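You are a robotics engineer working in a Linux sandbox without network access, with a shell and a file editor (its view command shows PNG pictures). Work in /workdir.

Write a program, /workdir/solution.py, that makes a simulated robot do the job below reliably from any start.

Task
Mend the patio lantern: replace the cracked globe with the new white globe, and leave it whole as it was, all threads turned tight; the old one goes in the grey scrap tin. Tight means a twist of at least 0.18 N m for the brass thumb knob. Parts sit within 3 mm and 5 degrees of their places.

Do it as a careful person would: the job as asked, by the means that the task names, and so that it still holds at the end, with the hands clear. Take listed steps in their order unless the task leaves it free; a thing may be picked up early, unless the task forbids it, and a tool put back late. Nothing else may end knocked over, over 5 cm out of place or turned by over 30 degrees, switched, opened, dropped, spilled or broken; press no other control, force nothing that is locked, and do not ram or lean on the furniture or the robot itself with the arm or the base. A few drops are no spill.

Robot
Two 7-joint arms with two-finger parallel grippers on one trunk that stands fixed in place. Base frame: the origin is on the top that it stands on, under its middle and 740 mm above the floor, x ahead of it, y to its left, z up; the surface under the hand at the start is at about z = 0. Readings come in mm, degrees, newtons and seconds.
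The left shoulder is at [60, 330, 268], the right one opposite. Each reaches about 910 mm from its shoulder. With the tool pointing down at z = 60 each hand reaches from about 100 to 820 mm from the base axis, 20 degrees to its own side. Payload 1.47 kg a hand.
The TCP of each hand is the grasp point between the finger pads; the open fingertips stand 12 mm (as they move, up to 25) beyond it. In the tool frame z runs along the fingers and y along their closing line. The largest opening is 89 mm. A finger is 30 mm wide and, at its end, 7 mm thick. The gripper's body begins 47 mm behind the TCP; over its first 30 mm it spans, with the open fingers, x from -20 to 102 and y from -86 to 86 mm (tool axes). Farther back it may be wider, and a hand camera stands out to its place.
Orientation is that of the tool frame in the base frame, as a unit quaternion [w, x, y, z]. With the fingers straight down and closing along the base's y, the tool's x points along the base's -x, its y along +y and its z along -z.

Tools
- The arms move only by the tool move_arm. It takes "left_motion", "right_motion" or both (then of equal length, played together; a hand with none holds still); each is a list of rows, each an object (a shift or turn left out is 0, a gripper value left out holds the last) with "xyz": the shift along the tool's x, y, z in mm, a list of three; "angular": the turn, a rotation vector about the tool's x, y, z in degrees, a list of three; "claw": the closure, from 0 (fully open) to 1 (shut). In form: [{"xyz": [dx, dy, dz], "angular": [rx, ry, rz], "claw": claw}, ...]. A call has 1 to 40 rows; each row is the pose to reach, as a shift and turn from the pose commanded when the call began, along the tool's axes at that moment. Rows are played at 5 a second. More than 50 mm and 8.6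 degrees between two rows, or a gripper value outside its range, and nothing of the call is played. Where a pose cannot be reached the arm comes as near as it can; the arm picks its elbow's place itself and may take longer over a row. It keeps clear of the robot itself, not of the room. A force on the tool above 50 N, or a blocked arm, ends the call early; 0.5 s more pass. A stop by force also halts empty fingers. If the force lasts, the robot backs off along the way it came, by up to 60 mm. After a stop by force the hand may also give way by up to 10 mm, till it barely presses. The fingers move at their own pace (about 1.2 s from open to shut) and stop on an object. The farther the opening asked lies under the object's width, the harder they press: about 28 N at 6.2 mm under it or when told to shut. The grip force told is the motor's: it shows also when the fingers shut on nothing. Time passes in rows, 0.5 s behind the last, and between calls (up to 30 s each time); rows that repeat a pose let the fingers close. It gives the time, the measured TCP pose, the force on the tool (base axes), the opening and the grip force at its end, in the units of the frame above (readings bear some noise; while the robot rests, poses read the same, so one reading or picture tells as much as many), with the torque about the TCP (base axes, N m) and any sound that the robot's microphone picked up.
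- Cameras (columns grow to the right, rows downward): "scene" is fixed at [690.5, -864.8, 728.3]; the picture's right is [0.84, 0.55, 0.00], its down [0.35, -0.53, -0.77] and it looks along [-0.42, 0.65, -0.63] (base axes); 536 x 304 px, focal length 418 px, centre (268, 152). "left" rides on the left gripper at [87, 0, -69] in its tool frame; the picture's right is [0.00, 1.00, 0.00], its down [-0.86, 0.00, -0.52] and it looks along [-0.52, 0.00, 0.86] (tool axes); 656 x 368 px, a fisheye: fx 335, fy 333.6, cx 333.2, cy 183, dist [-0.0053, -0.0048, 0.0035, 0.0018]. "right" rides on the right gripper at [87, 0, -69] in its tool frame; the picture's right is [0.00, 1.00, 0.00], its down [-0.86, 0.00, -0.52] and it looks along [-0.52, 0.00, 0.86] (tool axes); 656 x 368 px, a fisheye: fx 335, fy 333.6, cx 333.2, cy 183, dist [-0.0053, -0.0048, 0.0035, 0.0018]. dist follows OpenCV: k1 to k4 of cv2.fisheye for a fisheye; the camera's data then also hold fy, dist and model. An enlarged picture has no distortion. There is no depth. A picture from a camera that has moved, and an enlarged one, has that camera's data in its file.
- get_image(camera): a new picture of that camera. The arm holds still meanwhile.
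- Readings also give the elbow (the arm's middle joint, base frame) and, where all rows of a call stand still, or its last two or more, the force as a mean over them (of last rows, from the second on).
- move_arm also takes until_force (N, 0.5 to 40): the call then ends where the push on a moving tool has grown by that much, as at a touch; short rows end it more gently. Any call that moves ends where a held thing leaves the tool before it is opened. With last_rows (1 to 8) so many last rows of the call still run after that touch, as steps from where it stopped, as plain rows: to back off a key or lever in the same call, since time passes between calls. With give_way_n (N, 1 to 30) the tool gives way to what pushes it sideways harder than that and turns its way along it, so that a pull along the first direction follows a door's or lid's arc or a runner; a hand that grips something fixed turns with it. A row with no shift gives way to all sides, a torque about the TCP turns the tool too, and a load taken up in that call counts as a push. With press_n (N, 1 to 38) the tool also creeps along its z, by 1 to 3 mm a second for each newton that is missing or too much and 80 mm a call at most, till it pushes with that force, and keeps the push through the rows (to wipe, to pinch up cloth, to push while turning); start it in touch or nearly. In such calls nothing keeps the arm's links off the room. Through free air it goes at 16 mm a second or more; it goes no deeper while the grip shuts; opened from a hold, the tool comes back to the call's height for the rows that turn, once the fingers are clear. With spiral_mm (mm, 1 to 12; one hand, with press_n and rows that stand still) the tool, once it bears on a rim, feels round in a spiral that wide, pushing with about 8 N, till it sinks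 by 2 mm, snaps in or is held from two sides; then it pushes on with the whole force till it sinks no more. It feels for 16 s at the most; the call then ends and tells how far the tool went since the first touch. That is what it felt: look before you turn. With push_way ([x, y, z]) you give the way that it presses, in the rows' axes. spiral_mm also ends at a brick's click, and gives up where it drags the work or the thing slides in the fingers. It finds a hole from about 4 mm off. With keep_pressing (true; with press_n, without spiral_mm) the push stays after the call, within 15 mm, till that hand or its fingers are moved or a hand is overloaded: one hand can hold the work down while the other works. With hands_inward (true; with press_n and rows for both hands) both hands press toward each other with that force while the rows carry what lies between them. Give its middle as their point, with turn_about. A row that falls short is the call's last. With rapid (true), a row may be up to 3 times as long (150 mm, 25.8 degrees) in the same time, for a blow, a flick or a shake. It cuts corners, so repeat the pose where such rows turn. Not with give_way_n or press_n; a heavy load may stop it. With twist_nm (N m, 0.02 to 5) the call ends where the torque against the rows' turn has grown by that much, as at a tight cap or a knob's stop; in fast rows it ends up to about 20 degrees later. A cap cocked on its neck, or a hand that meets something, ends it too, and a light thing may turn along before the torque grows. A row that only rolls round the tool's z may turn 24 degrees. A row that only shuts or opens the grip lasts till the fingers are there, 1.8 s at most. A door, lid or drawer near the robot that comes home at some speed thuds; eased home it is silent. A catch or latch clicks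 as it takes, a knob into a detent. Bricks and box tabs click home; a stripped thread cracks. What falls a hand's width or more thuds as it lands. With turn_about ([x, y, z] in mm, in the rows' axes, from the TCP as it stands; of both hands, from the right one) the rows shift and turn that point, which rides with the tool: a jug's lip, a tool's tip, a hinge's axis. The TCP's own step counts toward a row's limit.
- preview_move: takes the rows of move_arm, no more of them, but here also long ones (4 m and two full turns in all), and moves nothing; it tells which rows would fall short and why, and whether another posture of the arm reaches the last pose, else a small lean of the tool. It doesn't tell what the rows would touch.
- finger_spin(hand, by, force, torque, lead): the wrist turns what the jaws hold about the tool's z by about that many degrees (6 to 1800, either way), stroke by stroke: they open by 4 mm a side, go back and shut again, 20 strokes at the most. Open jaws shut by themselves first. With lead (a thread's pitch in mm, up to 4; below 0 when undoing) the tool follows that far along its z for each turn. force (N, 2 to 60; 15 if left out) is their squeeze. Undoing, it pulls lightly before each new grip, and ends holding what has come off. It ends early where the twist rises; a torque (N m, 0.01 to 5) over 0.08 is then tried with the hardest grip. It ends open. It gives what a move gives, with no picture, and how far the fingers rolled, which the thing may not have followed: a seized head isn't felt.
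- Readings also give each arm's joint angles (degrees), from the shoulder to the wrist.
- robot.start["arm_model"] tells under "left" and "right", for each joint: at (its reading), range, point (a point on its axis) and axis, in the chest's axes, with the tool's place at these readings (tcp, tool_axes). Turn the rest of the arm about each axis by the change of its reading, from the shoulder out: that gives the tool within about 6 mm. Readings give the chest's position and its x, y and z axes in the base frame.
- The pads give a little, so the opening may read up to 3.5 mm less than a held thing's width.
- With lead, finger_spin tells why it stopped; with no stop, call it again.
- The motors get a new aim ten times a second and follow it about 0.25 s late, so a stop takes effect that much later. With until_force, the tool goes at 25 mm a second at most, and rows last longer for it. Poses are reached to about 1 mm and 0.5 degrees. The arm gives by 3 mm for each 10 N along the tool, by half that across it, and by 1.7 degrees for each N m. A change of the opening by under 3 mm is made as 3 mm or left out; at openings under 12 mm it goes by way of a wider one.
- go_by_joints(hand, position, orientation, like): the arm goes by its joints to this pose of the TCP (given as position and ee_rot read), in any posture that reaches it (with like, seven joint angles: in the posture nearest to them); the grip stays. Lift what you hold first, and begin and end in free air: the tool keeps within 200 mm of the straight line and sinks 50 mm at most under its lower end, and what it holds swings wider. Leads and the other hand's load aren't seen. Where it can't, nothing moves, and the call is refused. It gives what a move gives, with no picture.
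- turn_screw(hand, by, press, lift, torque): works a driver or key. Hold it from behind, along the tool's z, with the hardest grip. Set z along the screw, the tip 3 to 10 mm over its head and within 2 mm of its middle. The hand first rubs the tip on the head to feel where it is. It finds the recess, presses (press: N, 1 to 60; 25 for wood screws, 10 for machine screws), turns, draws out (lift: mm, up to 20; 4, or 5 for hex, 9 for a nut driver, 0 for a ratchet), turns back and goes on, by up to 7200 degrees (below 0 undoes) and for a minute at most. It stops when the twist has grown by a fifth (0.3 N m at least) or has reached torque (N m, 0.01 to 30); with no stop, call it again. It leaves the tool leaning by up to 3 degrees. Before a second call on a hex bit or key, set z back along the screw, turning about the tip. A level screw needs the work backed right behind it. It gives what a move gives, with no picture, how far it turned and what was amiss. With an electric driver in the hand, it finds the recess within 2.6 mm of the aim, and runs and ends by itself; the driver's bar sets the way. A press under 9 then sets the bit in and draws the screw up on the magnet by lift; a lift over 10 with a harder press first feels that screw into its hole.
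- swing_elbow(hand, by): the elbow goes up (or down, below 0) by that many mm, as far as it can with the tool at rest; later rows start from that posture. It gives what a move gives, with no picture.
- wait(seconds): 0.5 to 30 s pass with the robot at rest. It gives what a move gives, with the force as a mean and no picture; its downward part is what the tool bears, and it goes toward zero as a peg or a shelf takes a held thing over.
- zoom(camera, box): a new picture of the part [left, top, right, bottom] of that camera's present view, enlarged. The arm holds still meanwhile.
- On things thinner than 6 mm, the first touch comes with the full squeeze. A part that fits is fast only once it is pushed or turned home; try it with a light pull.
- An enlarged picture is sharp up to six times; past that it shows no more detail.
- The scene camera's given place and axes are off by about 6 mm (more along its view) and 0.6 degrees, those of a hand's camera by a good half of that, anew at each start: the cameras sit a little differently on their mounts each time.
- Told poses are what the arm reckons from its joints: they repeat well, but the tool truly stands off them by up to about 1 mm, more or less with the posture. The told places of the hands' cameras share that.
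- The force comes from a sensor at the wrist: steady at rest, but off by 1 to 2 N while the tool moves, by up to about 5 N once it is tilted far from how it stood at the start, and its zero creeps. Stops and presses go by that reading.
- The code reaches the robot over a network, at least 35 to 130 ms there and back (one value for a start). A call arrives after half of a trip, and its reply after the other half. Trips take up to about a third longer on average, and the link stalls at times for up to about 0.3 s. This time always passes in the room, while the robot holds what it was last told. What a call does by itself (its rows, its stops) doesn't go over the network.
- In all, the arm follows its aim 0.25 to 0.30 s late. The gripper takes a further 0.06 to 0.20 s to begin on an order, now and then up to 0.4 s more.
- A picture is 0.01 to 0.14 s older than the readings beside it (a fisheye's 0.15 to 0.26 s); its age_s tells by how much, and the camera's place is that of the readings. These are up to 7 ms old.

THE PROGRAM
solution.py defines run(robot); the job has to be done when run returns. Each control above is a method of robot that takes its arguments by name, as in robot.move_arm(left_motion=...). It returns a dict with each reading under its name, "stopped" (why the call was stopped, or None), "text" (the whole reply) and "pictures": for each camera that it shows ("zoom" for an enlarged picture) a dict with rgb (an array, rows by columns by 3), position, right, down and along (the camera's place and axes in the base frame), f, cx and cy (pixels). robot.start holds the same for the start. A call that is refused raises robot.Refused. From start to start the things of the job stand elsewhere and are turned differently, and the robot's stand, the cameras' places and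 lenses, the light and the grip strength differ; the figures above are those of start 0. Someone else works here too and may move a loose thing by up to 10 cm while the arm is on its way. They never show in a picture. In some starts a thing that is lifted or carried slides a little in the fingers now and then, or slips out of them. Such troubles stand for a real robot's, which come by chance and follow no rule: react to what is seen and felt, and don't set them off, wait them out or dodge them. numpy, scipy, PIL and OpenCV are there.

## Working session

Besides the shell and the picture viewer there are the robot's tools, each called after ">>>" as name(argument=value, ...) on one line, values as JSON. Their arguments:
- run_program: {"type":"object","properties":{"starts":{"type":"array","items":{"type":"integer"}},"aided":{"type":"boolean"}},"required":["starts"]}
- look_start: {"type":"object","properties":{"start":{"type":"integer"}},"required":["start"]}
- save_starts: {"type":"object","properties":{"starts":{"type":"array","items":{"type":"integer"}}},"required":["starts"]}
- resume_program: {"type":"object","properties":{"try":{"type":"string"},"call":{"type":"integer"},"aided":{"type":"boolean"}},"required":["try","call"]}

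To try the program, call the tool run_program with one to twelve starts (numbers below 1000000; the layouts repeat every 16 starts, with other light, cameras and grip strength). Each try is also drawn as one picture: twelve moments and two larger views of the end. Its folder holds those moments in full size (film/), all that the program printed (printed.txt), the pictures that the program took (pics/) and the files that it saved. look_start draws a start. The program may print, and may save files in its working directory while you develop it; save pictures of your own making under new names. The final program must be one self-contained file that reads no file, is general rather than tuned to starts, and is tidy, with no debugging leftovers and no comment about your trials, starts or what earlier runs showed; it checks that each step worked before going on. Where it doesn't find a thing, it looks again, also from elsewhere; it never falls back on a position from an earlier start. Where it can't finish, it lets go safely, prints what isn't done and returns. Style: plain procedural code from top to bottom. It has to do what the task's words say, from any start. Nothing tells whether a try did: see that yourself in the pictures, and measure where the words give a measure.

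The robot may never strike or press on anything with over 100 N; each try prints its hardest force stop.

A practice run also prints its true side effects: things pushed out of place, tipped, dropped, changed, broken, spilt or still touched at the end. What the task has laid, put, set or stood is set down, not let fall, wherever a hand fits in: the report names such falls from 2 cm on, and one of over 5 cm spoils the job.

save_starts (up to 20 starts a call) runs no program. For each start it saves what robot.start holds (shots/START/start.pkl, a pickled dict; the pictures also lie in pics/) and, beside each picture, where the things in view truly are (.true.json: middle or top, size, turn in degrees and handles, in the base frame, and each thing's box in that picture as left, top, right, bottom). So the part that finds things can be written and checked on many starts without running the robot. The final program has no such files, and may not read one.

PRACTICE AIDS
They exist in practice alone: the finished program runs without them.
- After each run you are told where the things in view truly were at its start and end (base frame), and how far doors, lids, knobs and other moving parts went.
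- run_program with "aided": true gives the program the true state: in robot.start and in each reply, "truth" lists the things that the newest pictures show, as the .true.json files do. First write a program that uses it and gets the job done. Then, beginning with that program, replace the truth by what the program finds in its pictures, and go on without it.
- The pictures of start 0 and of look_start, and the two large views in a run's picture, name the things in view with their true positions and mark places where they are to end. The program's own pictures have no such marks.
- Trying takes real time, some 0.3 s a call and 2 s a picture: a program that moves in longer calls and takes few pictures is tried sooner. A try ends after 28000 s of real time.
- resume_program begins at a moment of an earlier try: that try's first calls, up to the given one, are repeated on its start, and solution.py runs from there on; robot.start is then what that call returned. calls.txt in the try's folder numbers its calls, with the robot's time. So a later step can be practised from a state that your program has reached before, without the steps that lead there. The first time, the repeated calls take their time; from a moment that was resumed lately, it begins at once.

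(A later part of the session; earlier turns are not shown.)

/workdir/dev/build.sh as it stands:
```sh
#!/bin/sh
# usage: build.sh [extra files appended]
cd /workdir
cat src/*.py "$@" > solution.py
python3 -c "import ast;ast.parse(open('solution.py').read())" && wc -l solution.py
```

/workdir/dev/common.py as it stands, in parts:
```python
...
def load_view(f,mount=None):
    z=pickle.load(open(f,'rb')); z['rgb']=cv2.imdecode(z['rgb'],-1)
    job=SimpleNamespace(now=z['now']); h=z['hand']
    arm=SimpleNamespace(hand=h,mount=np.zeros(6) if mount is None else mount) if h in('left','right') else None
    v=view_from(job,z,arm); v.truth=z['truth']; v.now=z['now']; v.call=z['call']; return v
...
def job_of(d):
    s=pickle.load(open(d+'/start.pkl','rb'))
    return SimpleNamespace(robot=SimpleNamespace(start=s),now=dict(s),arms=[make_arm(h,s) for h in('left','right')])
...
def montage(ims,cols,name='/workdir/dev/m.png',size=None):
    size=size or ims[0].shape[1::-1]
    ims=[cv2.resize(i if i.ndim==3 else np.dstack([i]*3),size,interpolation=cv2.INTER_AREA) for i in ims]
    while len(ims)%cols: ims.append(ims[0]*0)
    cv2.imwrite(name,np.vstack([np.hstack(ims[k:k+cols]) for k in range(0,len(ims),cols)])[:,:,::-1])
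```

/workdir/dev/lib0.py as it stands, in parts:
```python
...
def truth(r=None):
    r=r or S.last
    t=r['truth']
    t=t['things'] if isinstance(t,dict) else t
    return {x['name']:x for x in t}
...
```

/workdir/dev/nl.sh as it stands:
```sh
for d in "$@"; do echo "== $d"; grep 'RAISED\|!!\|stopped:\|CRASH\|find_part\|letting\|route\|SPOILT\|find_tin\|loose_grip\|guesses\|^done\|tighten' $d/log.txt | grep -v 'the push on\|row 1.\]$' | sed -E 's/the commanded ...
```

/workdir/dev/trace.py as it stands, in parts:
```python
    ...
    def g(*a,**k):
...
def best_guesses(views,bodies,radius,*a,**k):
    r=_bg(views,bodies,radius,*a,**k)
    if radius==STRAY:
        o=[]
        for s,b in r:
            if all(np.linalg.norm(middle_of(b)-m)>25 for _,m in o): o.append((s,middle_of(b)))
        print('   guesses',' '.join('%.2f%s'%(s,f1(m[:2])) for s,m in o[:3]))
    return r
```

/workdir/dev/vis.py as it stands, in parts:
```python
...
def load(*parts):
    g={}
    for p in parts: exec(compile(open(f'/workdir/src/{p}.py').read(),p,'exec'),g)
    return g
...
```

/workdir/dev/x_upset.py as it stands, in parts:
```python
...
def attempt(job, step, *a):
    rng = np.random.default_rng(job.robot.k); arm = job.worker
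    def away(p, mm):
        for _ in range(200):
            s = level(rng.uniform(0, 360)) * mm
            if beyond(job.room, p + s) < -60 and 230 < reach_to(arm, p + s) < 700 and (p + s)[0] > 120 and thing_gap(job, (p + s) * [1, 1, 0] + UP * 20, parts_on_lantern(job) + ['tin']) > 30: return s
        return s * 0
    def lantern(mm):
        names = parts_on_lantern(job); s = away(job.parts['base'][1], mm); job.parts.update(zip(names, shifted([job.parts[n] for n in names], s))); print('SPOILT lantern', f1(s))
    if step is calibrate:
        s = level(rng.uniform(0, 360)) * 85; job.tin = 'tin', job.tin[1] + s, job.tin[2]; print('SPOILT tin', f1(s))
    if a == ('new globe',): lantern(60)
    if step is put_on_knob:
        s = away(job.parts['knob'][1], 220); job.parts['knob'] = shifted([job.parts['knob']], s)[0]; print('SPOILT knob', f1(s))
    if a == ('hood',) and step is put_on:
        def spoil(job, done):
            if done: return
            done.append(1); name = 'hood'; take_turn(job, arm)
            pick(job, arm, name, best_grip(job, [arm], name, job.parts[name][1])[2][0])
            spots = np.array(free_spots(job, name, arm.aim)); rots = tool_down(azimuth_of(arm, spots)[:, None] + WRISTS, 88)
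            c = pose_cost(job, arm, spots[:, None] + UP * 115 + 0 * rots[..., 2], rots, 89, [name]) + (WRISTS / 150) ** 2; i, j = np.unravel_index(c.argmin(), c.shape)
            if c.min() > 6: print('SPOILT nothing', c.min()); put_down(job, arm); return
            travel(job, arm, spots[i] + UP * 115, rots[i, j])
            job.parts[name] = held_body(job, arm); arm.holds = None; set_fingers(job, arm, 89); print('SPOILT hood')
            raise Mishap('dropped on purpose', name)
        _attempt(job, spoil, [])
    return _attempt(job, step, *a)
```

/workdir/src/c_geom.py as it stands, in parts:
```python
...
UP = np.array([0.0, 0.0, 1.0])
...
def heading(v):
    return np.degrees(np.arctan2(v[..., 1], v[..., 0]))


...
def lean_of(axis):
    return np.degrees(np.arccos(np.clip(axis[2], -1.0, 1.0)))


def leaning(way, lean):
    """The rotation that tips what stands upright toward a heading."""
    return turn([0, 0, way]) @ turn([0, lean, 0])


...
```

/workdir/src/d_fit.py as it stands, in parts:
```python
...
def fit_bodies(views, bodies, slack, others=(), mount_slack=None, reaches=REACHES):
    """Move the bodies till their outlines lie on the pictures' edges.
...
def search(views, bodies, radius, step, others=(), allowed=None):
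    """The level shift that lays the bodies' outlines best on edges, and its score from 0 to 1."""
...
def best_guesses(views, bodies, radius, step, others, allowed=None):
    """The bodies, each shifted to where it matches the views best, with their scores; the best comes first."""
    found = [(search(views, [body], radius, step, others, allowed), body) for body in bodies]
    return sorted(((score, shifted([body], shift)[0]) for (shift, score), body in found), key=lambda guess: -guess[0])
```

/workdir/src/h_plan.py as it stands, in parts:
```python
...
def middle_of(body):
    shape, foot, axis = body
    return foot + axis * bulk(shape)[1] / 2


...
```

>>> run_program(starts=[2052,11,7,5,0,9], aided=true)

```text
start 2052: the program ran to its end; ended at 334 s after 207 calls; force stops 0; side effects: none; picture: runs/029_start2052/film.png
truly, at the start (base frame, mm): lantern base middle [555.0, -119.0, 74.0], turned -107.0 degrees; new white globe middle [662.0, -231.0, 35.0], turned 7.0 degrees; wire guard middle [555.0, -119.0, 82.0], turned -107.0 degrees; lantern hood middle [555.0, -119.0, 131.0], turned -107.0 degrees; brass thumb knob middle [555.0, -119.0, 151.0], turned -107.0 degrees; cracked globe middle [555.0, -119.0, 79.0], turned -107.0 degrees; lantern scrap top [200.0, 20.0, 4.0], turned 0.0 degrees; lantern leaflet middle [360.0, 325.0, 133.0], turned 12.0 degrees; grey scrap tin middle [200.0, 20.0, 15.0], turned 0.0 degrees
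truly, at the end (base frame, mm): lantern base middle [563.0, -119.0, 74.0], turned -92.0 degrees; new white globe middle [662.0, -231.0, 35.0], turned 7.0 degrees; wire guard middle [416.0, -132.0, 38.0], turned -71.0 degrees; lantern hood middle [488.0, -252.0, 11.0], turned -100.0 degrees; brass thumb knob middle [464.0, -36.0, 10.0], turned 42.0 degrees; cracked globe middle [321.0, -61.0, 35.0], turned -144.0 degrees; lantern scrap top [188.0, 21.0, 4.0], turned -4.0 degrees

start 11: the program ran to its end; ended at 333 s after 205 calls; force stops 0; side effects: none; picture: runs/029_start11/film.png
truly, at the start (base frame, mm): lantern base middle [237.0, 108.0, 74.0], turned 48.0 degrees; new white globe middle [519.0, -103.0, 35.0], turned -68.0 degrees; wire guard middle [237.0, 108.0, 82.0], turned 48.0 degrees; lantern hood middle [237.0, 108.0, 131.0], turned 48.0 degrees; brass thumb knob middle [237.0, 108.0, 151.0], turned 48.0 degrees; cracked globe middle [237.0, 108.0, 79.0], turned 48.0 degrees; lantern scrap top [800.0, -20.0, 4.0], turned 180.0 degrees
truly, at the end (base frame, mm): lantern base middle [239.0, 102.0, 74.0], turned 50.0 degrees; new white globe middle [519.0, -103.0, 35.0], turned -68.0 degrees; wire guard middle [295.0, -36.0, 38.0], turned 36.0 degrees; lantern hood middle [272.0, 229.0, 11.0], turned 86.0 degrees; brass thumb knob middle [126.0, 157.0, 10.0], turned -133.0 degrees; cracked globe middle [632.0, -84.0, 35.0], turned -39.0 degrees; lantern scrap top [800.0, -20.0, 4.0], turned 180.0 degrees

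start 7: the program ran to its end; ended at 337 s after 203 calls; force stops 0; side effects: none; picture: runs/029_start7/film.png
truly, at the start (base frame, mm): lantern base middle [437.0, 253.0, 74.0], turned 43.0 degrees; new white globe middle [337.0, 26.0, 35.0], turned 20.0 degrees; wire guard middle [437.0, 253.0, 82.0], turned 43.0 degrees; lantern hood middle [437.0, 253.0, 131.0], turned 43.0 degrees; brass thumb knob middle [437.0, 253.0, 151.0], turned 43.0 degrees; cracked globe middle [437.0, 253.0, 79.0], turned 43.0 degrees; lantern scrap top [800.0, -20.0, 4.0], turned 180.0 degrees; lantern leaflet middle [472.0, -314.0, 133.0], turned -161.0 degrees
truly, at the end (base frame, mm): lantern base middle [444.0, 251.0, 74.0], turned 56.0 degrees; new white globe middle [337.0, 26.0, 35.0], turned 20.0 degrees; wire guard middle [320.0, 179.0, 38.0], turned 39.0 degrees; lantern hood middle [440.0, 107.0, 11.0], turned 74.0 degrees; brass thumb knob middle [536.0, 156.0, 10.0], turned -122.0 degrees; cracked globe middle [632.0, 106.0, 35.0], turned 47.0 degrees; lantern scrap top [800.0, -20.0, 4.0], turned 180.0 degrees

start 5: the program ran to its end; ended at 319 s after 198 calls; force stops 0; side effects: none; picture: runs/029_start5/film.png
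truly, at the start (base frame, mm): lantern base middle [314.0, -326.0, 74.0], turned 177.0 degrees; new white globe middle [375.0, -169.0, 35.0], turned -166.0 degrees; wire guard middle [314.0, -326.0, 82.0], turned 177.0 degrees; lantern hood middle [314.0, -326.0, 131.0], turned 177.0 degrees; brass thumb knob middle [314.0, -326.0, 151.0], turned 177.0 degrees; cracked globe middle [314.0, -326.0, 79.0], turned 177.0 degrees; lantern scrap top [370.0, 250.0, 4.0], turned -90.0 degrees; lantern leaflet middle [589.0, -54.0, 133.0], turned -96.0 degrees; grey scrap tin middle [370.0, 250.0, 15.0], turned -90.0 degrees
truly, at the end (base frame, mm): lantern base middle [314.0, -328.0, 74.0], turned 178.0 degrees; new white globe middle [375.0, -169.0, 35.0], turned -166.0 degrees; wire guard middle [392.0, -251.0, 38.0], turned -124.0 degrees; lantern hood middle [391.0, -59.0, 11.0], turned -124.0 degrees; brass thumb knob middle [272.0, -155.0, 10.0], turned 20.0 degrees; cracked globe middle [321.0, 36.0, 35.0], turned 158.0 degrees; lantern scrap top [370.0, 250.0, 4.0], turned -90.0 degrees

start 0: the program ran to its end; ended at 328 s after 190 calls; force stops 0; side effects: none; picture: runs/029_start0/film.png
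truly, at the start (base frame, mm): lantern base middle [411.0, -463.0, 74.0], turned -177.0 degrees; new white globe middle [497.0, -229.0, 35.0], turned -18.0 degrees; wire guard middle [411.0, -463.0, 82.0], turned -177.0 degrees; lantern hood middle [411.0, -463.0, 131.0], turned -177.0 degrees; brass thumb knob middle [411.0, -463.0, 151.0], turned -177.0 degrees; cracked globe middle [411.0, -463.0, 79.0], turned -177.0 degrees; lantern scrap top [226.0, 14.0, 4.0], turned -45.0 degrees; lantern leaflet middle [583.0, -19.0, 133.0], turned -31.0 degrees; grey scrap tin middle [226.0, 14.0, 15.0], turned -45.0 degrees
truly, at the end (base frame, mm): lantern base middle [405.0, -463.0, 74.0], turned -180.0 degrees; new white globe middle [497.0, -229.0, 35.0], turned -18.0 degrees; wire guard middle [442.0, -347.0, 38.0], turned -120.0 degrees; lantern hood middle [371.0, -228.0, 11.0], turned -109.0 degrees; brass thumb knob middle [368.0, -347.0, 10.0], turned 19.0 degrees; cracked globe middle [272.0, -179.0, 35.0], turned -49.0 degrees; lantern scrap top [226.0, 14.0, 4.0], turned -45.0 degrees

start 9: the program ran to its end; ended at 322 s after 198 calls; force stops 0; side effects: none; picture: runs/029_start9/film.png
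truly, at the start (base frame, mm): lantern base middle [568.0, -305.0, 74.0], turned -63.0 degrees; new white globe middle [726.0, -52.0, 35.0], turned 1.0 degrees; wire guard middle [568.0, -305.0, 82.0], turned -63.0 degrees; lantern hood middle [568.0, -305.0, 131.0], turned -63.0 degrees; brass thumb knob middle [568.0, -305.0, 151.0], turned -63.0 degrees; cracked globe middle [568.0, -305.0, 79.0], turned -63.0 degrees; lantern scrap top [300.0, 20.0, 4.0], turned 0.0 degrees; grey scrap tin middle [300.0, 20.0, 15.0], turned 0.0 degrees
truly, at the end (base frame, mm): lantern base middle [567.0, -305.0, 74.0], turned -62.0 degrees; new white globe middle [726.0, -52.0, 35.0], turned 1.0 degrees; wire guard middle [561.0, -179.0, 38.0], turned -19.0 degrees; lantern hood middle [440.0, -228.0, 11.0], turned -20.0 degrees; brass thumb knob middle [632.0, -202.0, 10.0], turned 93.0 degrees; cracked globe middle [392.0, -133.0, 35.0], turned -112.0 degrees; lantern scrap top [300.0, 20.0, 4.0], turned 0.0 degrees
```

```bash
cd /workdir && W=220 sh dev/nl.sh runs/029_*; tail -8 runs/029_start9/log.txt | cut -c1-260
```

```text
== runs/029_start0
SPOILT tin [-29 -79 0]
#171 find_tin False s0.34 [196 -65 0]
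#171 discard_globe RAISED Mishap('the tin is not where it was', 'tin')
#180 find_tin RAISED KeyError('tin')
stopped: 'tin'. Not done: put the cracked globe in the tin; put on the new globe; put on the guard; put on the hood; tighten the knob
== runs/029_start11
SPOILT tin [-29 -79 0]
#183 find_tin False s0.17 [768 -104 0]
#183 discard_globe RAISED Mishap('the tin is not where it was', 'tin')
#190 find_tin RAISED KeyError('tin')
stopped: 'tin'. Not done: put the cracked globe in the tin; put on the new globe; put on the guard; put on the hood; tighten the knob
== runs/029_start2052
SPOILT tin [-29 -79 0]
#185 find_tin False s0.25 [163 -53 0]
#185 discard_globe RAISED Mishap('the tin is not where it was', 'tin')
#194 find_tin RAISED KeyError('tin')
stopped: 'tin'. Not done: put the cracked globe in the tin; put on the new globe; put on the guard; put on the hood; tighten the knob
== runs/029_start5
SPOILT tin [-29 -79 0]
#179 find_tin False s0.24 [341 168 0]
#179 discard_globe RAISED Mishap('the tin is not where it was', 'tin')
#186 find_tin RAISED KeyError('tin')
stopped: 'tin'. Not done: put the cracked globe in the tin; put on the new globe; put on the guard; put on the hood; tighten the knob
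== runs/029_start7
SPOILT tin [-29 -79 0]
#181 find_tin False s0.31 [771 -100 0]
#181 discard_globe RAISED Mishap('the tin is not where it was', 'tin')
#192 find_tin RAISED KeyError('tin')
stopped: 'tin'. Not done: put the cracked globe in the tin; put on the new globe; put on the guard; put on the hood; tighten the knob
== runs/029_start9
SPOILT tin [-29 -79 0]
#176 find_tin False s0.29 [267 -58 0]
#176 discard_globe RAISED Mishap('the tin is not where it was', 'tin')
#185 find_tin RAISED KeyError('tin')
stopped: 'tin'. Not done: put the cracked globe in the tin; put on the new globe; put on the guard; put on the hood; tighten the knob
#185 t294 find_tin RAISED KeyError('tin')
stopped: 'tin'. Not done: put the cracked globe in the tin; put on the new globe; put on the guard; put on the hood; tighten the knob
#188 t305 measure_grip grip[-0.3 0.5 76.5] old globe err[-0.7 -0.5 -0.2] tilt 0.2/0
#191 t311 lower old globe 0.1/0.0 p[392.8 -132.6 76.6] F[0.2 -0.1 0.4] T0.00 w-75 op44.1
#194 t313 measure True s0.94 [1.0 -0.5] old globe err[-0.0 -0.0 0.0]
#194 t313 put_down True tilt -0 w-75
#196 t319 go_by_joints off [0.3 0.1 -0.4] like [1.1] drift 32
#197 t320 go_by_joints off [0.1 -0.1 -0.3] like [0.3] drift 1
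```

```bash
cd /workdir && sed -i "s/    if radius==STRAY:/    if radius==STRAY and bodies[0][0]!='tin':/" dev/trace.py && sed -i "s/np.random.default_rng(job.robot.k)/np.random.default_rng(job.robot.k + int(abs(job.robot.start['left_position'][0]) * 10))/" dev/x_upset.py && dev/build.sh dev/trace.py dev/x_upset.py dev/wrap.py; python3 - <<'E'
import pickle
c=pickle.load(open('/workdir/runs/029_start2052/calls.pkl','rb')); last=None
for i,x in enumerate(c):
    t=x['r'].get('truth')
    if t:
        T={a['name']:a for a in (t['things'] if isinstance(t,dict) else t)}
        if 'lantern scrap' in T and T['lantern scrap']['top']!=last: last=T['lantern scrap']['top']; print(i,x['call'],last,x['r']['right_position'])
E
```

```text
1956 solution.py
0 move_arm [200.0, 20.0, 4.0] [479.5, -229.4, 459.6]
183 move_arm [188.0, 21.0, 4.0] [163.0, -53.1, 122.2]
```

>>> run_program(starts=[2052,11,7,5,0,9], aided=true)

```text
start 2052: the program ran to its end; ended at 826 s after 415 calls; force stops 0; side effects: none; picture: runs/030_start2052/film.png
truly, at the start (base frame, mm): lantern base middle [555.0, -119.0, 74.0], turned -107.0 degrees; new white globe middle [662.0, -231.0, 35.0], turned 7.0 degrees; wire guard middle [555.0, -119.0, 82.0], turned -107.0 degrees; lantern hood middle [555.0, -119.0, 131.0], turned -107.0 degrees; brass thumb knob middle [555.0, -119.0, 151.0], turned -107.0 degrees; cracked globe middle [555.0, -119.0, 79.0], turned -107.0 degrees; lantern scrap top [200.0, 20.0, 4.0], turned 0.0 degrees; lantern leaflet middle [360.0, 325.0, 133.0], turned 12.0 degrees; grey scrap tin middle [200.0, 20.0, 15.0], turned 0.0 degrees
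truly, at the end (base frame, mm): lantern base middle [555.0, -119.0, 74.0], turned -106.0 degrees; new white globe middle [555.0, -119.0, 79.0], turned 16.0 degrees; wire guard middle [556.0, -118.0, 82.0], turned -107.0 degrees; lantern hood middle [555.0, -119.0, 131.0], turned 177.0 degrees; brass thumb knob middle [464.0, -36.0, 10.0], turned 84.0 degrees; cracked globe middle [201.0, 24.0, 39.0], turned -61.0 degrees

start 11: the program ran to its end; ended at 808 s after 466 calls; force stops 0; side effects: none; picture: runs/030_start11/film.png
truly, at the start (base frame, mm): lantern base middle [237.0, 108.0, 74.0], turned 48.0 degrees; new white globe middle [519.0, -103.0, 35.0], turned -68.0 degrees; wire guard middle [237.0, 108.0, 82.0], turned 48.0 degrees; lantern hood middle [237.0, 108.0, 131.0], turned 48.0 degrees; brass thumb knob middle [237.0, 108.0, 151.0], turned 48.0 degrees; cracked globe middle [237.0, 108.0, 79.0], turned 48.0 degrees; lantern scrap top [800.0, -20.0, 4.0], turned 180.0 degrees
truly, at the end (base frame, mm): lantern base middle [232.0, 98.0, 74.0], turned 64.0 degrees; new white globe middle [232.0, 98.0, 79.0], turned -15.0 degrees; wire guard middle [232.0, 99.0, 82.0], turned 64.0 degrees; lantern hood middle [232.0, 98.0, 131.0], turned -176.0 degrees; brass thumb knob middle [232.0, 98.0, 151.0], turned 118.0 degrees; cracked globe middle [846.0, -38.0, 39.0], turned 49.0 degrees; lantern scrap top [847.0, -38.0, 4.0], turned 173.0 degrees

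start 7: the program ran to its end; ended at 938 s after 480 calls; force stops 0; side effects: none; picture: runs/030_start7/film.png
truly, at the start (base frame, mm): lantern base middle [437.0, 253.0, 74.0], turned 43.0 degrees; new white globe middle [337.0, 26.0, 35.0], turned 20.0 degrees; wire guard middle [437.0, 253.0, 82.0], turned 43.0 degrees; lantern hood middle [437.0, 253.0, 131.0], turned 43.0 degrees; brass thumb knob middle [437.0, 253.0, 151.0], turned 43.0 degrees; cracked globe middle [437.0, 253.0, 79.0], turned 43.0 degrees; lantern scrap top [800.0, -20.0, 4.0], turned 180.0 degrees; lantern leaflet middle [472.0, -314.0, 133.0], turned -161.0 degrees
truly, at the end (base frame, mm): lantern base middle [439.0, 252.0, 74.0], turned 50.0 degrees; new white globe middle [440.0, 252.0, 79.0], turned 56.0 degrees; wire guard middle [441.0, 252.0, 82.0], turned 50.0 degrees; lantern hood middle [440.0, 252.0, 131.0], turned 18.0 degrees; brass thumb knob middle [465.0, 108.0, 10.0], turned -162.0 degrees; cracked globe middle [799.0, -20.0, 39.0], turned -54.0 degrees; lantern scrap top [802.0, -19.0, 4.0], turned 179.0 degrees; grey scrap tin middle [802.0, -19.0, 15.0], turned 179.0 degrees

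start 5: the program ran to its end; ended at 756 s after 392 calls; force stops 0; side effects: none; picture: runs/030_start5/film.png
truly, at the start (base frame, mm): lantern base middle [314.0, -326.0, 74.0], turned 177.0 degrees; new white globe middle [375.0, -169.0, 35.0], turned -166.0 degrees; wire guard middle [314.0, -326.0, 82.0], turned 177.0 degrees; lantern hood middle [314.0, -326.0, 131.0], turned 177.0 degrees; brass thumb knob middle [314.0, -326.0, 151.0], turned 177.0 degrees; cracked globe middle [314.0, -326.0, 79.0], turned 177.0 degrees; lantern scrap top [370.0, 250.0, 4.0], turned -90.0 degrees; lantern leaflet middle [589.0, -54.0, 133.0], turned -96.0 degrees; grey scrap tin middle [370.0, 250.0, 15.0], turned -90.0 degrees
truly, at the end (base frame, mm): lantern base middle [314.0, -328.0, 74.0], turned -179.0 degrees; new white globe middle [314.0, -328.0, 79.0], turned 123.0 degrees; wire guard middle [315.0, -328.0, 82.0], turned -164.0 degrees; lantern hood middle [314.0, -328.0, 131.0], turned 117.0 degrees; brass thumb knob middle [271.0, -155.0, 10.0], turned 21.0 degrees; cracked globe middle [356.0, 295.0, 39.0], turned -175.0 degrees; lantern scrap top [355.0, 296.0, 4.0], turned -85.0 degrees

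start 0: the program ran to its end; ended at 3538 s after 859 calls; force stops 0; side effects: none; picture: runs/030_start0/film.png
truly, at the start (base frame, mm): lantern base middle [411.0, -463.0, 74.0], turned -177.0 degrees; new white globe middle [497.0, -229.0, 35.0], turned -18.0 degrees; wire guard middle [411.0, -463.0, 82.0], turned -177.0 degrees; lantern hood middle [411.0, -463.0, 131.0], turned -177.0 degrees; brass thumb knob middle [411.0, -463.0, 151.0], turned -177.0 degrees; cracked globe middle [411.0, -463.0, 79.0], turned -177.0 degrees; lantern scrap top [226.0, 14.0, 4.0], turned -45.0 degrees; lantern leaflet middle [583.0, -19.0, 133.0], turned -31.0 degrees; grey scrap tin middle [226.0, 14.0, 15.0], turned -45.0 degrees
truly, at the end (base frame, mm): lantern base middle [406.0, -465.0, 74.0], turned -179.0 degrees; new white globe middle [497.0, -229.0, 35.0], turned -18.0 degrees; wire guard middle [409.0, -457.0, 85.0], turned 179.0 degrees; lantern hood middle [321.0, -251.0, 11.0], turned -105.0 degrees; brass thumb knob middle [369.0, -348.0, 10.0], turned 20.0 degrees; cracked globe middle [408.0, -459.0, 81.0], turned 177.0 degrees; lantern scrap top [226.0, 14.0, 4.0], turned -45.0 degrees

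start 9: the program ran to its end; ended at 557 s after 312 calls; force stops 0; side effects: none; picture: runs/030_start9/film.png
truly, at the start (base frame, mm): lantern base middle [568.0, -305.0, 74.0], turned -63.0 degrees; new white globe middle [726.0, -52.0, 35.0], turned 1.0 degrees; wire guard middle [568.0, -305.0, 82.0], turned -63.0 degrees; lantern hood middle [568.0, -305.0, 131.0], turned -63.0 degrees; brass thumb knob middle [568.0, -305.0, 151.0], turned -63.0 degrees; cracked globe middle [568.0, -305.0, 79.0], turned -63.0 degrees; lantern scrap top [300.0, 20.0, 4.0], turned 0.0 degrees; grey scrap tin middle [300.0, 20.0, 15.0], turned 0.0 degrees
truly, at the end (base frame, mm): lantern base middle [566.0, -306.0, 74.0], turned -63.0 degrees; new white globe middle [567.0, -306.0, 79.0], turned -19.0 degrees; wire guard middle [567.0, -306.0, 82.0], turned -66.0 degrees; lantern hood middle [567.0, -306.0, 131.0], turned 140.0 degrees; brass thumb knob middle [632.0, -203.0, 10.0], turned 93.0 degrees; cracked globe middle [300.0, 22.0, 39.0], turned -13.0 degrees; lantern scrap top [300.0, 20.0, 4.0], turned 0.0 degrees
```

```bash
cd /workdir && W=170 sh dev/nl.sh runs/030_start{2052,11,7,5,9}; W=170 sh dev/nl.sh runs/030_start0 | head -40
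```

```text
== runs/030_start2052
SPOILT tin [42 -73 0]
#179 find_tin False s0.19 [238 -47 0]
#179 discard_globe RAISED Mishap('the tin is not where it was', 'tin')
#187 find_tin True s0.61 [198 23 0]
#189 find_tin True s0.94 [199 24 0]
SPOILT lantern [46 37 0]
#205 stack RAISED Mishap('the lantern is not where it was', 'base')
   !! 255 414 ['heard: thud']
SPOILT hood
   guesses 0.93[735 -196]
#269 find_part True sh0.89 [0 0 -1] hood err[126 8 -105] tilt 177.1/88
#269 loose_grip hood left cost 6188 [732 -198 22] tilt -38 roll 0.03
#269 loose_grip hood right cost 12 [735 -194 23] tilt -34 roll 0.04
   guesses 0.92[606 -252]
#297 find_part True sh0.83 [0 -0 1] hood err[0 0 -0] tilt 0.1/0
SPOILT knob [-111 189 0]
#318 hover_over RAISED Mishap('the knob is not where it was', 'knob')
   guesses 0.78[249 78] 0.72[270 54] 0.63[369 228]
#344 find_part False sh0.49 [0 0 1] knob err[-111 190 -0] tilt 0.0/0
   guesses 0.70[419 231] 0.66[491 249] 0.39[470 234]
#371 find_part False sh0.23 [0 0 1] knob err[-111 190 -0] tilt 0.0/0
   guesses 0.57[340 225] 0.34[469 240] 0.30[385 225]
#384 find_part True sh0.51 [0 -1 0] knob err[-115 268 4] tilt 85.2/0
#384 loose_grip knob left cost 111 [341 225 39] tilt -9 roll -0.50
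#384 loose_grip knob right cost 12 [350 217 29] tilt 50 roll -0.00
#388 take_loose RAISED Mishap('the fingers met something beside the knob', 'knob')
   guesses 0.72[254 210] 0.60[227 207] 0.58[341 225]
#408 find_part True sh0.51 [-0 1 0] knob err[-239 246 3] tilt 86.8/0
#408 loose_grip knob left cost 124 [230 218 39] tilt 11 roll 0.50
#408 loose_grip knob right cost 55 [220 210 34] tilt 8 roll 0.26
#408 take_loose RAISED Failure('there is no way to take the knob as it lies')
stopped: there is no way to take the knob as it lies. Not done: tighten the knob
== runs/030_start11
SPOILT tin [56 -63 0]
#187 find_tin False s0.58 [857 -88 0]
#187 discard_globe RAISED Mishap('the tin is not where it was', 'tin')
#200 find_tin True s0.67 [847 -38 0]
#202 find_tin True s0.97 [845 -40 0]
SPOILT lantern [-47 37 0]
#218 stack RAISED Mishap('the lantern is not where it was', 'base')
SPOILT hood
   guesses 0.90[313 234]
#287 find_part True sh0.78 [-0 0 1] hood err[0 -1 -0] tilt 0.1/0
SPOILT knob [207 -73 0]
#304 hover_over RAISED Mishap('the knob is not where it was', 'knob')
   guesses 0.55[253 154] 0.46[292 97] 0.42[283 133]
#318 find_part True sh0.63 [-0 -0 0] knob err[122 -24 -1] tilt 25.7/0
#318 loose_grip knob left cost 74 [253 145 28] tilt 54 roll 0.00
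#318 loose_grip knob right cost 49 [250 137 30] tilt -19 roll -0.00
#318 route RAISED Mishap('there is no clear way for the arm')
   guesses 0.98[131 138] 0.97[275 18] 0.91[203 18]
#332 find_part True sh0.95 [-0 -0 1] knob err[0 -0 -0] tilt 0.0/0
#439 tighten True 0.23
done
== runs/030_start7
SPOILT tin [84 6 0]
#205 find_tin False s0.22 [883 -14 0]
#205 discard_globe RAISED Mishap('the tin is not where it was', 'tin')
#214 find_tin True s0.64 [798 -21 0]
#219 find_tin True s0.99 [793 -20 0]
SPOILT lantern [11 58 0]
#241 stack RAISED Mishap('the lantern is not where it was', 'base')
   !! 289 489 ['heard: thud']
SPOILT hood
   guesses 0.94[432 98]
#303 find_part True sh0.76 [0 -0 -1] hood err[1 0 -1] tilt 177.2/177
#303 loose_grip hood left cost 11 [435 98 23] tilt -32 roll 0.00
#303 loose_grip hood right cost 26 [428 98 23] tilt -38 roll -0.01
   guesses 0.92[376 -0]
#330 find_part True sh0.99 [0 -0 1] hood err[1 0 -0] tilt 0.1/0
#338 travel RAISED Mishap('the hood slipped out', 'hood')
   guesses 0.92[404 58]
#352 find_part True sh1.00 [-0 -0 1] hood err[0 0 0] tilt 0.0/0
SPOILT knob [-33 -217 0]
#369 hover_over RAISED Mishap('the knob is not where it was', 'knob')
   guesses 0.62[463 -205] 0.57[526 -181] 0.49[406 -226]
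#395 find_part False sh0.24 [0 0 1] knob err[-33 -216 -0] tilt 0.0/0
   guesses 0.82[723 -64] 0.64[531 -178]
#407 find_part True sh0.54 [1 0 0] knob err[264 -157 7] tilt 87.2/0
#407 loose_grip knob left cost 26 [729 -45 33] tilt 8 roll 0.26
#407 loose_grip knob right cost 87 [733 -57 38] tilt -7 roll -0.50
#409 take_loose RAISED Mishap('the fingers met something beside the knob', 'knob')
   guesses 0.89[821 27] 0.86[815 -77] 0.78[731 -41]
#439 find_part False sh0.49 [0 0 1] knob err[264 -157 -0] tilt 0.0/0
   guesses 0.76[870 -11] 0.68[780 33] 0.66[870 21]
#460 find_part True sh0.50 [-0 -1 0] knob err[319 -68 7] tilt 89.7/0
#460 loose_grip knob left cost 25 [779 38 33] tilt 5 roll -0.26
#460 loose_grip knob right cost 26 [780 27 36] tilt -35 roll -0.26
#462 take_loose RAISED Mishap('the fingers met something beside the knob', 'knob')
#464 route RAISED Mishap('there is no clear way for the arm')
#466 route RAISED Mishap('there is no clear way for the arm')
#468 route RAISED Mishap('there is no clear way for the arm')
#470 route RAISED Mishap('there is no clear way for the arm')
#472 route RAISED Mishap('there is no clear way for the arm')
#474 route RAISED Mishap('there is no clear way for the arm')
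#476 route RAISED Mishap('there is no clear way for the arm')
stopped: there is no clear way for the arm. Not done: tighten the knob
#480 route RAISED Mishap('there is no clear way for the arm')
== runs/030_start5
SPOILT tin [-58 62 0]
#177 find_tin False s0.33 [312 311 0]
#177 discard_globe RAISED Mishap('the tin is not where it was', 'tin')
#184 find_tin True s0.56 [356 295 0]
#186 find_tin True s0.99 [354 293 0]
SPOILT lantern [11 58 0]
#202 stack RAISED Mishap('the lantern is not where it was', 'base')
SPOILT hood
   guesses 0.93[449 27]
#265 find_part True sh0.92 [-0 -0 1] hood err[0 -0 -0] tilt 0.0/0
SPOILT knob [171 -137 0]
#283 hover_over RAISED Mishap('the knob is not where it was', 'knob')
   guesses 0.69[367 -326] 0.60[517 -272] 0.52[352 -290]
#298 find_part True sh0.79 [0 0 1] knob err[77 -171 -6] tilt 15.3/0
#298 loose_grip knob left cost 119 [358 -321 32] tilt -40 roll -0.07
#298 loose_grip knob right cost 51 [354 -324 31] tilt -20 roll 0.07
#298 route RAISED Mishap('there is no clear way for the arm')
   guesses 1.00[248 -321] 0.82[221 -336] 0.76[275 -378]
#340 find_part False sh0.12 [0 0 1] knob err[77 -171 -0] tilt 0.0/0
   guesses 0.63[532 -273] 0.54[391 -351] 0.51[469 -219]
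#364 find_part False sh0.27 [0 0 1] knob err[77 -171 -0] tilt 0.0/0
   guesses 0.59[474 -177] 0.54[468 -228] 0.54[354 -282]
#389 find_part True sh0.55 [-0 -0 -1] knob err[68 -147 -0] tilt 164.8/0
#389 loose_grip knob left cost 129 [328 -304 32] tilt 42 roll 0.13
#389 loose_grip knob right cost 118 [336 -311 31] tilt 40 roll -0.07
#389 take_loose RAISED Failure('there is no way to take the knob as it lies')
stopped: there is no way to take the knob as it lies. Not done: tighten the knob
== runs/030_start9
SPOILT tin [-3 84 0]
#144 lift RAISED Mishap('the hood slipped out', 'hood')
#186 find_tin False s0.31 [293 106 0]
#186 discard_globe RAISED Mishap('the tin is not where it was', 'tin')
#193 find_tin True s0.47 [298 21 0]
#195 find_tin True s0.96 [299 22 0]
SPOILT lantern [11 58 0]
#211 stack RAISED Mishap('the lantern is not where it was', 'base')
SPOILT hood
   guesses 0.93[549 -204]
#277 find_part True sh1.02 [0 0 1] hood err[0 -0 -0] tilt 0.1/0
SPOILT knob [9 -219 0]
#294 hover_over RAISED Mishap('the knob is not where it was', 'knob')
   guesses 0.66[616 -319] 0.64[604 -343] 0.61[736 -487]
#308 find_part True sh0.70 [0 0 0] knob err[-31 -108 -3] tilt 38.9/0
#308 loose_grip knob left cost 204 [596 -303 37] tilt 5 roll 0.44
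#308 loose_grip knob right cost 95 [602 -304 33] tilt -18 roll 0.16
#308 take_loose RAISED Failure('there is no way to take the knob as it lies')
stopped: there is no way to take the knob as it lies. Not done: tighten the knob
== runs/030_start0
SPOILT tin [74 -40 0]
#147 lift RAISED Mishap('the guard slipped out', 'guard')
   guesses 0.53[357 -522] 0.53[426 -372] 0.49[327 -492]
#175 find_part False sh0.15 [0 0 1] guard err[-2 -7 -47] tilt 0.0/7
   guesses 0.38[590 -540] 0.38[467 -402] 0.37[497 -477]
#199 find_part False sh0.22 [0 0 1] guard err[-2 -7 -47] tilt 0.0/7
   guesses 0.48[547 -201] 0.46[385 -384] 0.43[568 -237]
#225 find_part False sh0.16 [0 0 1] guard err[-2 -7 -47] tilt 0.0/7
   guesses 0.39[395 -393] 0.39[395 -255] 0.37[425 -393]
#253 find_part False sh0.28 [0 0 1] guard err[-2 -7 -47] tilt 0.0/7
   guesses 0.49[181 -558] 0.42[208 -588] 0.39[346 -516]
#282 find_part False sh0.19 [0 0 1] guard err[-2 -7 -47] tilt 0.0/7
   guesses 0.49[323 -726] 0.39[287 -726] 0.36[356 -516]
#306 find_part False sh0.22 [0 0 1] guard err[-2 -7 -47] tilt 0.0/7
   guesses 0.41[589 -561] 0.37[397 -546] 0.35[487 -483]
#330 find_part False sh0.27 [0 0 1] guard err[-2 -7 -47] tilt 0.0/7
   guesses 0.41[721 -390] 0.39[670 -435] 0.32[799 -423]
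#356 find_part False sh0.11 [0 0 1] guard err[-2 -7 -47] tilt 0.0/7
   guesses 0.44[762 -193] 0.42[669 -229] 0.37[621 -196]
#380 find_part False sh0.21 [0 0 1] guard err[-2 -7 -47] tilt 0.0/7
   guesses 0.52[632 -200] 0.45[656 -212] 0.37[545 -221]
#404 find_part False sh0.16 [0 0 1] guard err[-2 -7 -47] tilt 0.0/7
   guesses 0.47[516 -137] 0.46[519 -182] 0.44[495 -122]
#428 find_part False sh0.22 [0 0 1] guard err[-2 -7 -47] tilt 0.0/7
   guesses 0.46[175 -56] 0.42[142 -257] 0.40[247 -47]
#455 find_part False sh0.29 [0 0 1] guard err[-2 -7 -47] tilt 0.0/7
   guesses 0.43[-6 -399] 0.41[134 -570] 0.37[-30 -390]
#490 find_part False sh0.25 [0 0 1] guard err[-2 -7 -47] tilt 0.0/7
   guesses 0.63[119 -740] 0.51[104 -551] 0.49[209 -650]
#517 find_part False sh0.24 [0 0 1] guard err[-2 -7 -47] tilt 0.0/7
   guesses 0.50[289 -843] 0.50[301 -750] 0.48[349 -807]
#541 find_part False sh0.24 [0 0 1] guard err[-2 -7 -47] tilt 0.0/7
   guesses 0.50[408 -847] 0.50[462 -898] 0.44[405 -877]
#566 find_part False sh0.19 [0 0 1] guard err[-2 -7 -47] tilt 0.0/7
   guesses 0.40[488 -852] 0.31[638 -828] 0.30[611 -708]
#590 find_part False sh0.10 [0 0 1] guard err[-2 -7 -47] tilt 0.0/7
   guesses 0.40[765 -677] 0.40[714 -719] 0.32[744 -650]
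#618 find_part False sh0.13 [0 0 1] guard err[-2 -7 -47] tilt 0.0/7
   guesses 0.33[1008 -474] 0.32[990 -360] 0.31[882 -582]
```

```bash
cd /workdir && grep -n '^#1[3-5][0-9]' runs/030_start0/log.txt | cut -c1-220; tail -3 runs/030_start0/log.txt | cut -c1-200; python3 - <<'E'
exec(open('dev/common.py').read())
V=[load_view(f) for f in sorted(glob.glob('runs/030_start0/v*.pkl'))[:45]]
W=[v for v in V if 140<=v.call<=160]
for v in W: print(v.call,{k:(t['centre'],t.get('tilt')) for k,t in v.truth.items() if k in('wire guard','cracked globe','lantern base')})
montage([v.rgb for v in W[:4]],2,size=(640,560))
E
```

```text
49:#130 t209 settle [0.5 0.1 0.2]
50:#131 t211 grasp hood p[406.2 -464.3 156.2] F[-0.1 0.0 0.2] T0.00 w-0 op32.0
51:#134 t216 measure_grip grip[-0.4 -0.3 35.0] hood err[-0.8 -0.3 0.6] tilt 0.3/0
52:#137 t222 lower hood 0.7/0.0 p[321.3 -251.5 35.7] F[-0.1 -0.2 1.3] T0.01 w-0 op31.5
53:#140 t224 measure True s0.89 [-0.5 -0.5] hood err[-0.1 -0.5 -0.5]
54:#140 t224 put_down True tilt -0 w-0
55:#140 t224 lay_aside hood DONE
56:#142 t228 measure True s0.93 [0.5 0.5] base err[0.1 0.6 0.0] guard err[-0.6 0.4 -0.5]
57:#146 t235 grasp guard p[405.5 -464.7 125.5] F[0.1 -0.2 0.3] T0.01 w-0 op57.3
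59:#147 t240 lift RAISED Mishap('the guard slipped out', 'guard')
61:#151 t245 find_on_lantern guard False z151.1
#856 t3511 find_part False sh0.27 [0.0 0.0 1.0] guard err[-2.9 -7.3 -47.5] tilt 0.0/7
#856 t3511 find_again RAISED Failure('could not find the guard again')
stopped: could not find the guard again. Not done: take off the guard; put the cracked globe in the tin; put on the new globe; put on the guard; put on the hood; tighten the knob
140 {'lantern base': ([406.0, -465.0, 74.0], 0), 'wire guard': ([406.0, -465.0, 82.0], 0), 'cracked globe': ([406.0, -465.0, 79.0], 0)}
142 {'lantern base': ([406.0, -465.0, 74.0], 0), 'wire guard': ([406.0, -465.0, 82.0], 0), 'cracked globe': ([406.0, -465.0, 79.0], 0)}
151 {'lantern base': ([406.0, -465.0, 74.0], 0), 'wire guard': ([409.0, -457.0, 85.0], 7), 'cracked globe': ([408.0, -459.0, 81.0], 7)}
153 {'lantern base': ([406.0, -465.0, 74.0], 0), 'wire guard': ([409.0, -457.0, 85.0], 7), 'cracked globe': ([408.0, -459.0, 81.0], 7)}
155 {'lantern base': ([406.0, -465.0, 74.0], 0), 'wire guard': ([409.0, -457.0, 85.0], 7), 'cracked globe': ([408.0, -459.0, 81.0], 7)}
157 {'lantern base': ([406.0, -465.0, 74.0], 0), 'wire guard': ([409.0, -457.0, 85.0], 7), 'cracked globe': ([408.0, -459.0, 81.0], 7)}
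159 {'lantern base': ([406.0, -465.0, 74.0], 0), 'wire guard': ([409.0, -457.0, 85.0], 7), 'cracked globe': ([408.0, -459.0, 81.0], 7)}
```

View /workdir/dev/m.png

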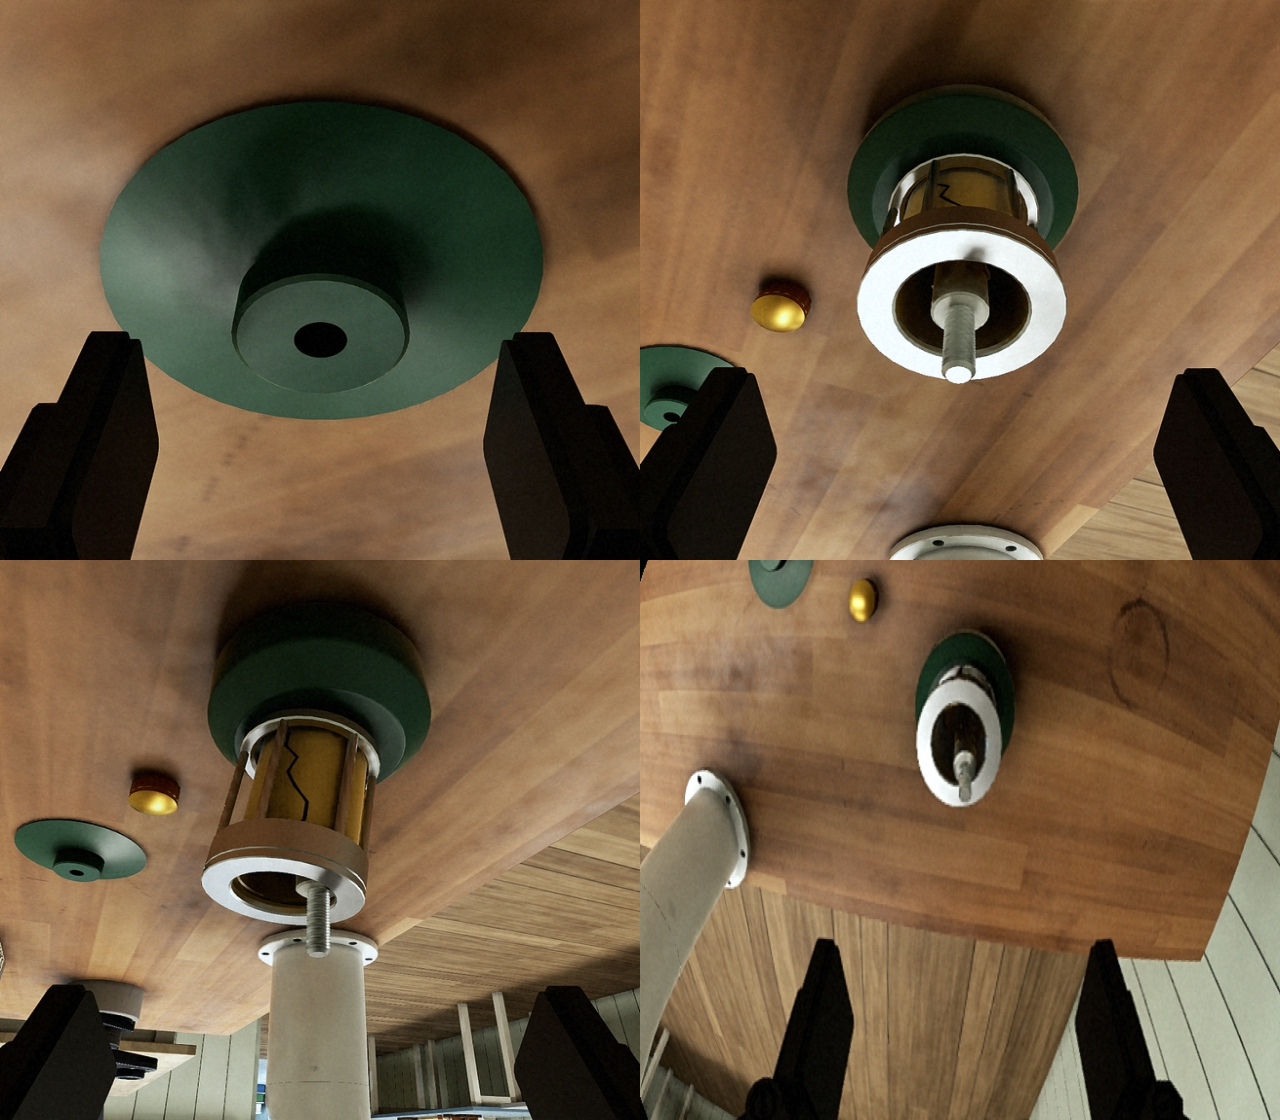

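```bash
cd /workdir && grep -H 'find_part' runs/02[4-9]_*/log.txt runs/030_start{2052,11,7,5,9}/log.txt | grep -v RAISED | sed -E 's#runs/##; s#/log.txt:# #; s/ t[0-9]+ find_part//; s/\[[^]]*\] (knob|hood|guard|old|new)/\1/; s/([0-9])\.[0-9]([] ])/\1\2/g' | awk '{print}' | sort -k4 | cut -c1-100 | awk '$3=="True" && $4<"sh0.88"'; grep -h 'find_part True' runs/02[4-9]_*/log.txt | wc -l
```

```text
030_start7 #460 True sh0.50 knob err[319 -68 7] tilt 89.7/0
030_start2052 #384 True sh0.51 knob err[-115 268 4] tilt 85.2/0
030_start2052 #408 True sh0.51 knob err[-239 246 3] tilt 86.8/0
030_start7 #407 True sh0.54 knob err[264 -157 7] tilt 87.2/0
030_start5 #389 True sh0.55 knob err[68 -147 -0] tilt 164.8/0
024_start5 #274 True sh0.63 guard err[0 -0 -0] tilt 90.5/90
030_start11 #318 True sh0.63 knob err[122 -24 -1] tilt 25.7/0
024_start13 #558 True sh0.65 guard err[0 0 -0] tilt 89.7/90
026_start11 #190 True sh0.65 new globe err[1 -1 -0] tilt 0.1/0
024_start14 #305 True sh0.66 guard err[0 0 -0] tilt 90.1/90
024_start13 #534 True sh0.68 guard err[0 0 -0] tilt 89.9/90
026_start11 #433 True sh0.69 new globe err[0 -0 0] tilt 89.9/90
024_start13 #512 True sh0.70 guard err[0 0 -0] tilt 89.9/90
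024_start14 #281 True sh0.70 guard err[0 0 -0] tilt 89.9/90
030_start9 #308 True sh0.70 knob err[-31 -108 -3] tilt 38.9/0
024_start13 #375 True sh0.70 knob err[0 -0 0] tilt 87.2/88
024_start5 #300 True sh0.71 guard err[0 -0 -0] tilt 90.1/90
026_start221 #214 True sh0.72 new globe err[0 0 -0] tilt 0.1/0
026_start11 #406 True sh0.72 new globe err[1 -0 0] tilt 90.2/90
024_start14 #349 True sh0.73 new globe err[0 1 0] tilt 90.3/90
024_start13 #439 True sh0.75 knob err[-0 -0 -0] tilt 87.2/88
030_start7 #303 True sh0.76 hood err[1 0 -1] tilt 177.2/177
024_start5 #201 True sh0.77 hood err[0 -0 -0] tilt 0.0/0
030_start11 #287 True sh0.78 hood err[0 -1 -0] tilt 0.1/0
027_start11 #188 True sh0.78 old globe err[1 -1 -0] tilt 90.1/90
030_start5 #298 True sh0.79 knob err[77 -171 -6] tilt 15.3/0
024_start13 #606 True sh0.79 new globe err[1 0 0] tilt 0.1/0
024_start13 #423 True sh0.81 knob err[-0 -0 -1] tilt 86.9/88
024_start13 #406 True sh0.82 knob err[0 -1 0] tilt 87.5/88
030_start2052 #297 True sh0.83 hood err[0 0 -0] tilt 0.1/0
024_start13 #355 True sh0.83 knob err[-0 -0 -2] tilt 85.9/87
024_start13 #469 True sh0.83 knob err[0 -0 0] tilt 87.7/88
027_start309 #185 True sh0.84 knob err[1 1 0] tilt 85.3/85
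024_start13 #390 True sh0.85 knob err[-0 -0 0] tilt 87.6/88
024_start0 #280 True sh0.85 new globe err[0 -0 0] tilt 89.4/90
024_start5 #342 True sh0.86 new globe err[0 -0 -0] tilt 89.9/90
024_start13 #327 True sh0.87 hood err[1 -0 -0] tilt 0.2/0
024_start13 #454 True sh0.87 knob err[-0 -0 0] tilt 87.6/88
50
```

```bash
cd /workdir && cat > dev/k1.py <<'E'
exec(open('dev/common.py').read())
d='runs/030_start0'; job=job_of(d)
import re
l=[x for x in open(d+'/log.txt') if ' calibrate ' in x][0]; print(l)
m=[np.array(x.split(),float) for x in re.findall(r'\[([^]]*)\]',l)]; mount=np.r_[m[0],np.radians(m[1])]
f=[f for f in sorted(glob.glob(d+'/v*.pkl'))[:45] if load_view(f).call==151][0]; view=load_view(f,mount)
base=np.array([406.1,-464.6,0]); others=[('base',base,UP),('globe',base+UP*44,UP)]
for name,bodies,rad in (('seat',[('guard',base+UP*44,UP)],3),('heights',[('guard',base+UP*z,UP) for z in np.arange(44,151,3.)],10),
   ('lean',[('guard',base+UP*47,leaning(w,l)[:,2]) for l in (4,8) for w in range(0,360,30)],5)):
    t=time.time(); g=best_guesses([view],bodies,rad,1.0,others); print(name,[(round(s,2),b[1]-base,round(lean_of(b[2])),round(heading(b[2]))) for s,b in g[:4]],time.time()-t)
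    (b,),sh,_=fit_bodies([view],[g[0][1]],[(1.,2.,2.)],others); print('  fit',b[1]-base,lean_of(b[2]),heading(b[2]),middle_of(b),sh)
    print('  group',search([view],[*others,b],4,1.5))
E
python3 dev/k1.py
```

```text
#25 t39 calibrate right [2.6 -0.1 -1.4] [0.0 0.2 -0.2] base err[-1.1 -0.3 0.0] tilt 0.0/0

seat [(0.57, array([-1.,  2., 44.]), 0, 0)] 0.05308651924133301
  fit [-1.5  2.6 42.8] 0.7907727809186471 170.0414565743242 [ 404.  -462.    80.3] [0.3]
  group (array([0.5, 0.5, 0. ]), 0.645805184697883)
heights [(0.61, array([ 4.,  9., 47.]), 0, 0), (0.59, array([ 0.,  2., 50.]), 0, 0), (0.57, array([ 4.,  9., 44.]), 0, 0), (0.57, array([ 5.,  0., 53.]), 0, 0)] 1.6929926872253418
  fit [ 3.2  8.7 46.4] 1.157180447688082 76.71317141711016 [ 409.5 -455.2   83.9] [0.4]
  group (array([0.5, 0.5, 0. ]), 0.7329229186383287)
lean [(0.88, array([-2.,  3., 47.]), 8, 60), (0.87, array([ 3.,  1., 47.]), 8, 90), (0.71, array([-3.,  4., 47.]), 8, 30), (0.7, array([ 4.,  3., 47.]), 8, 120)] 0.905301570892334
  fit [-1.4  2.9 46.6] 7.781336067669999 66.57958583141564 [ 406.7 -457.1   83.7] [0.7]
  group (array([0.5, 0.5, 0. ]), 0.7776628842576502)
```

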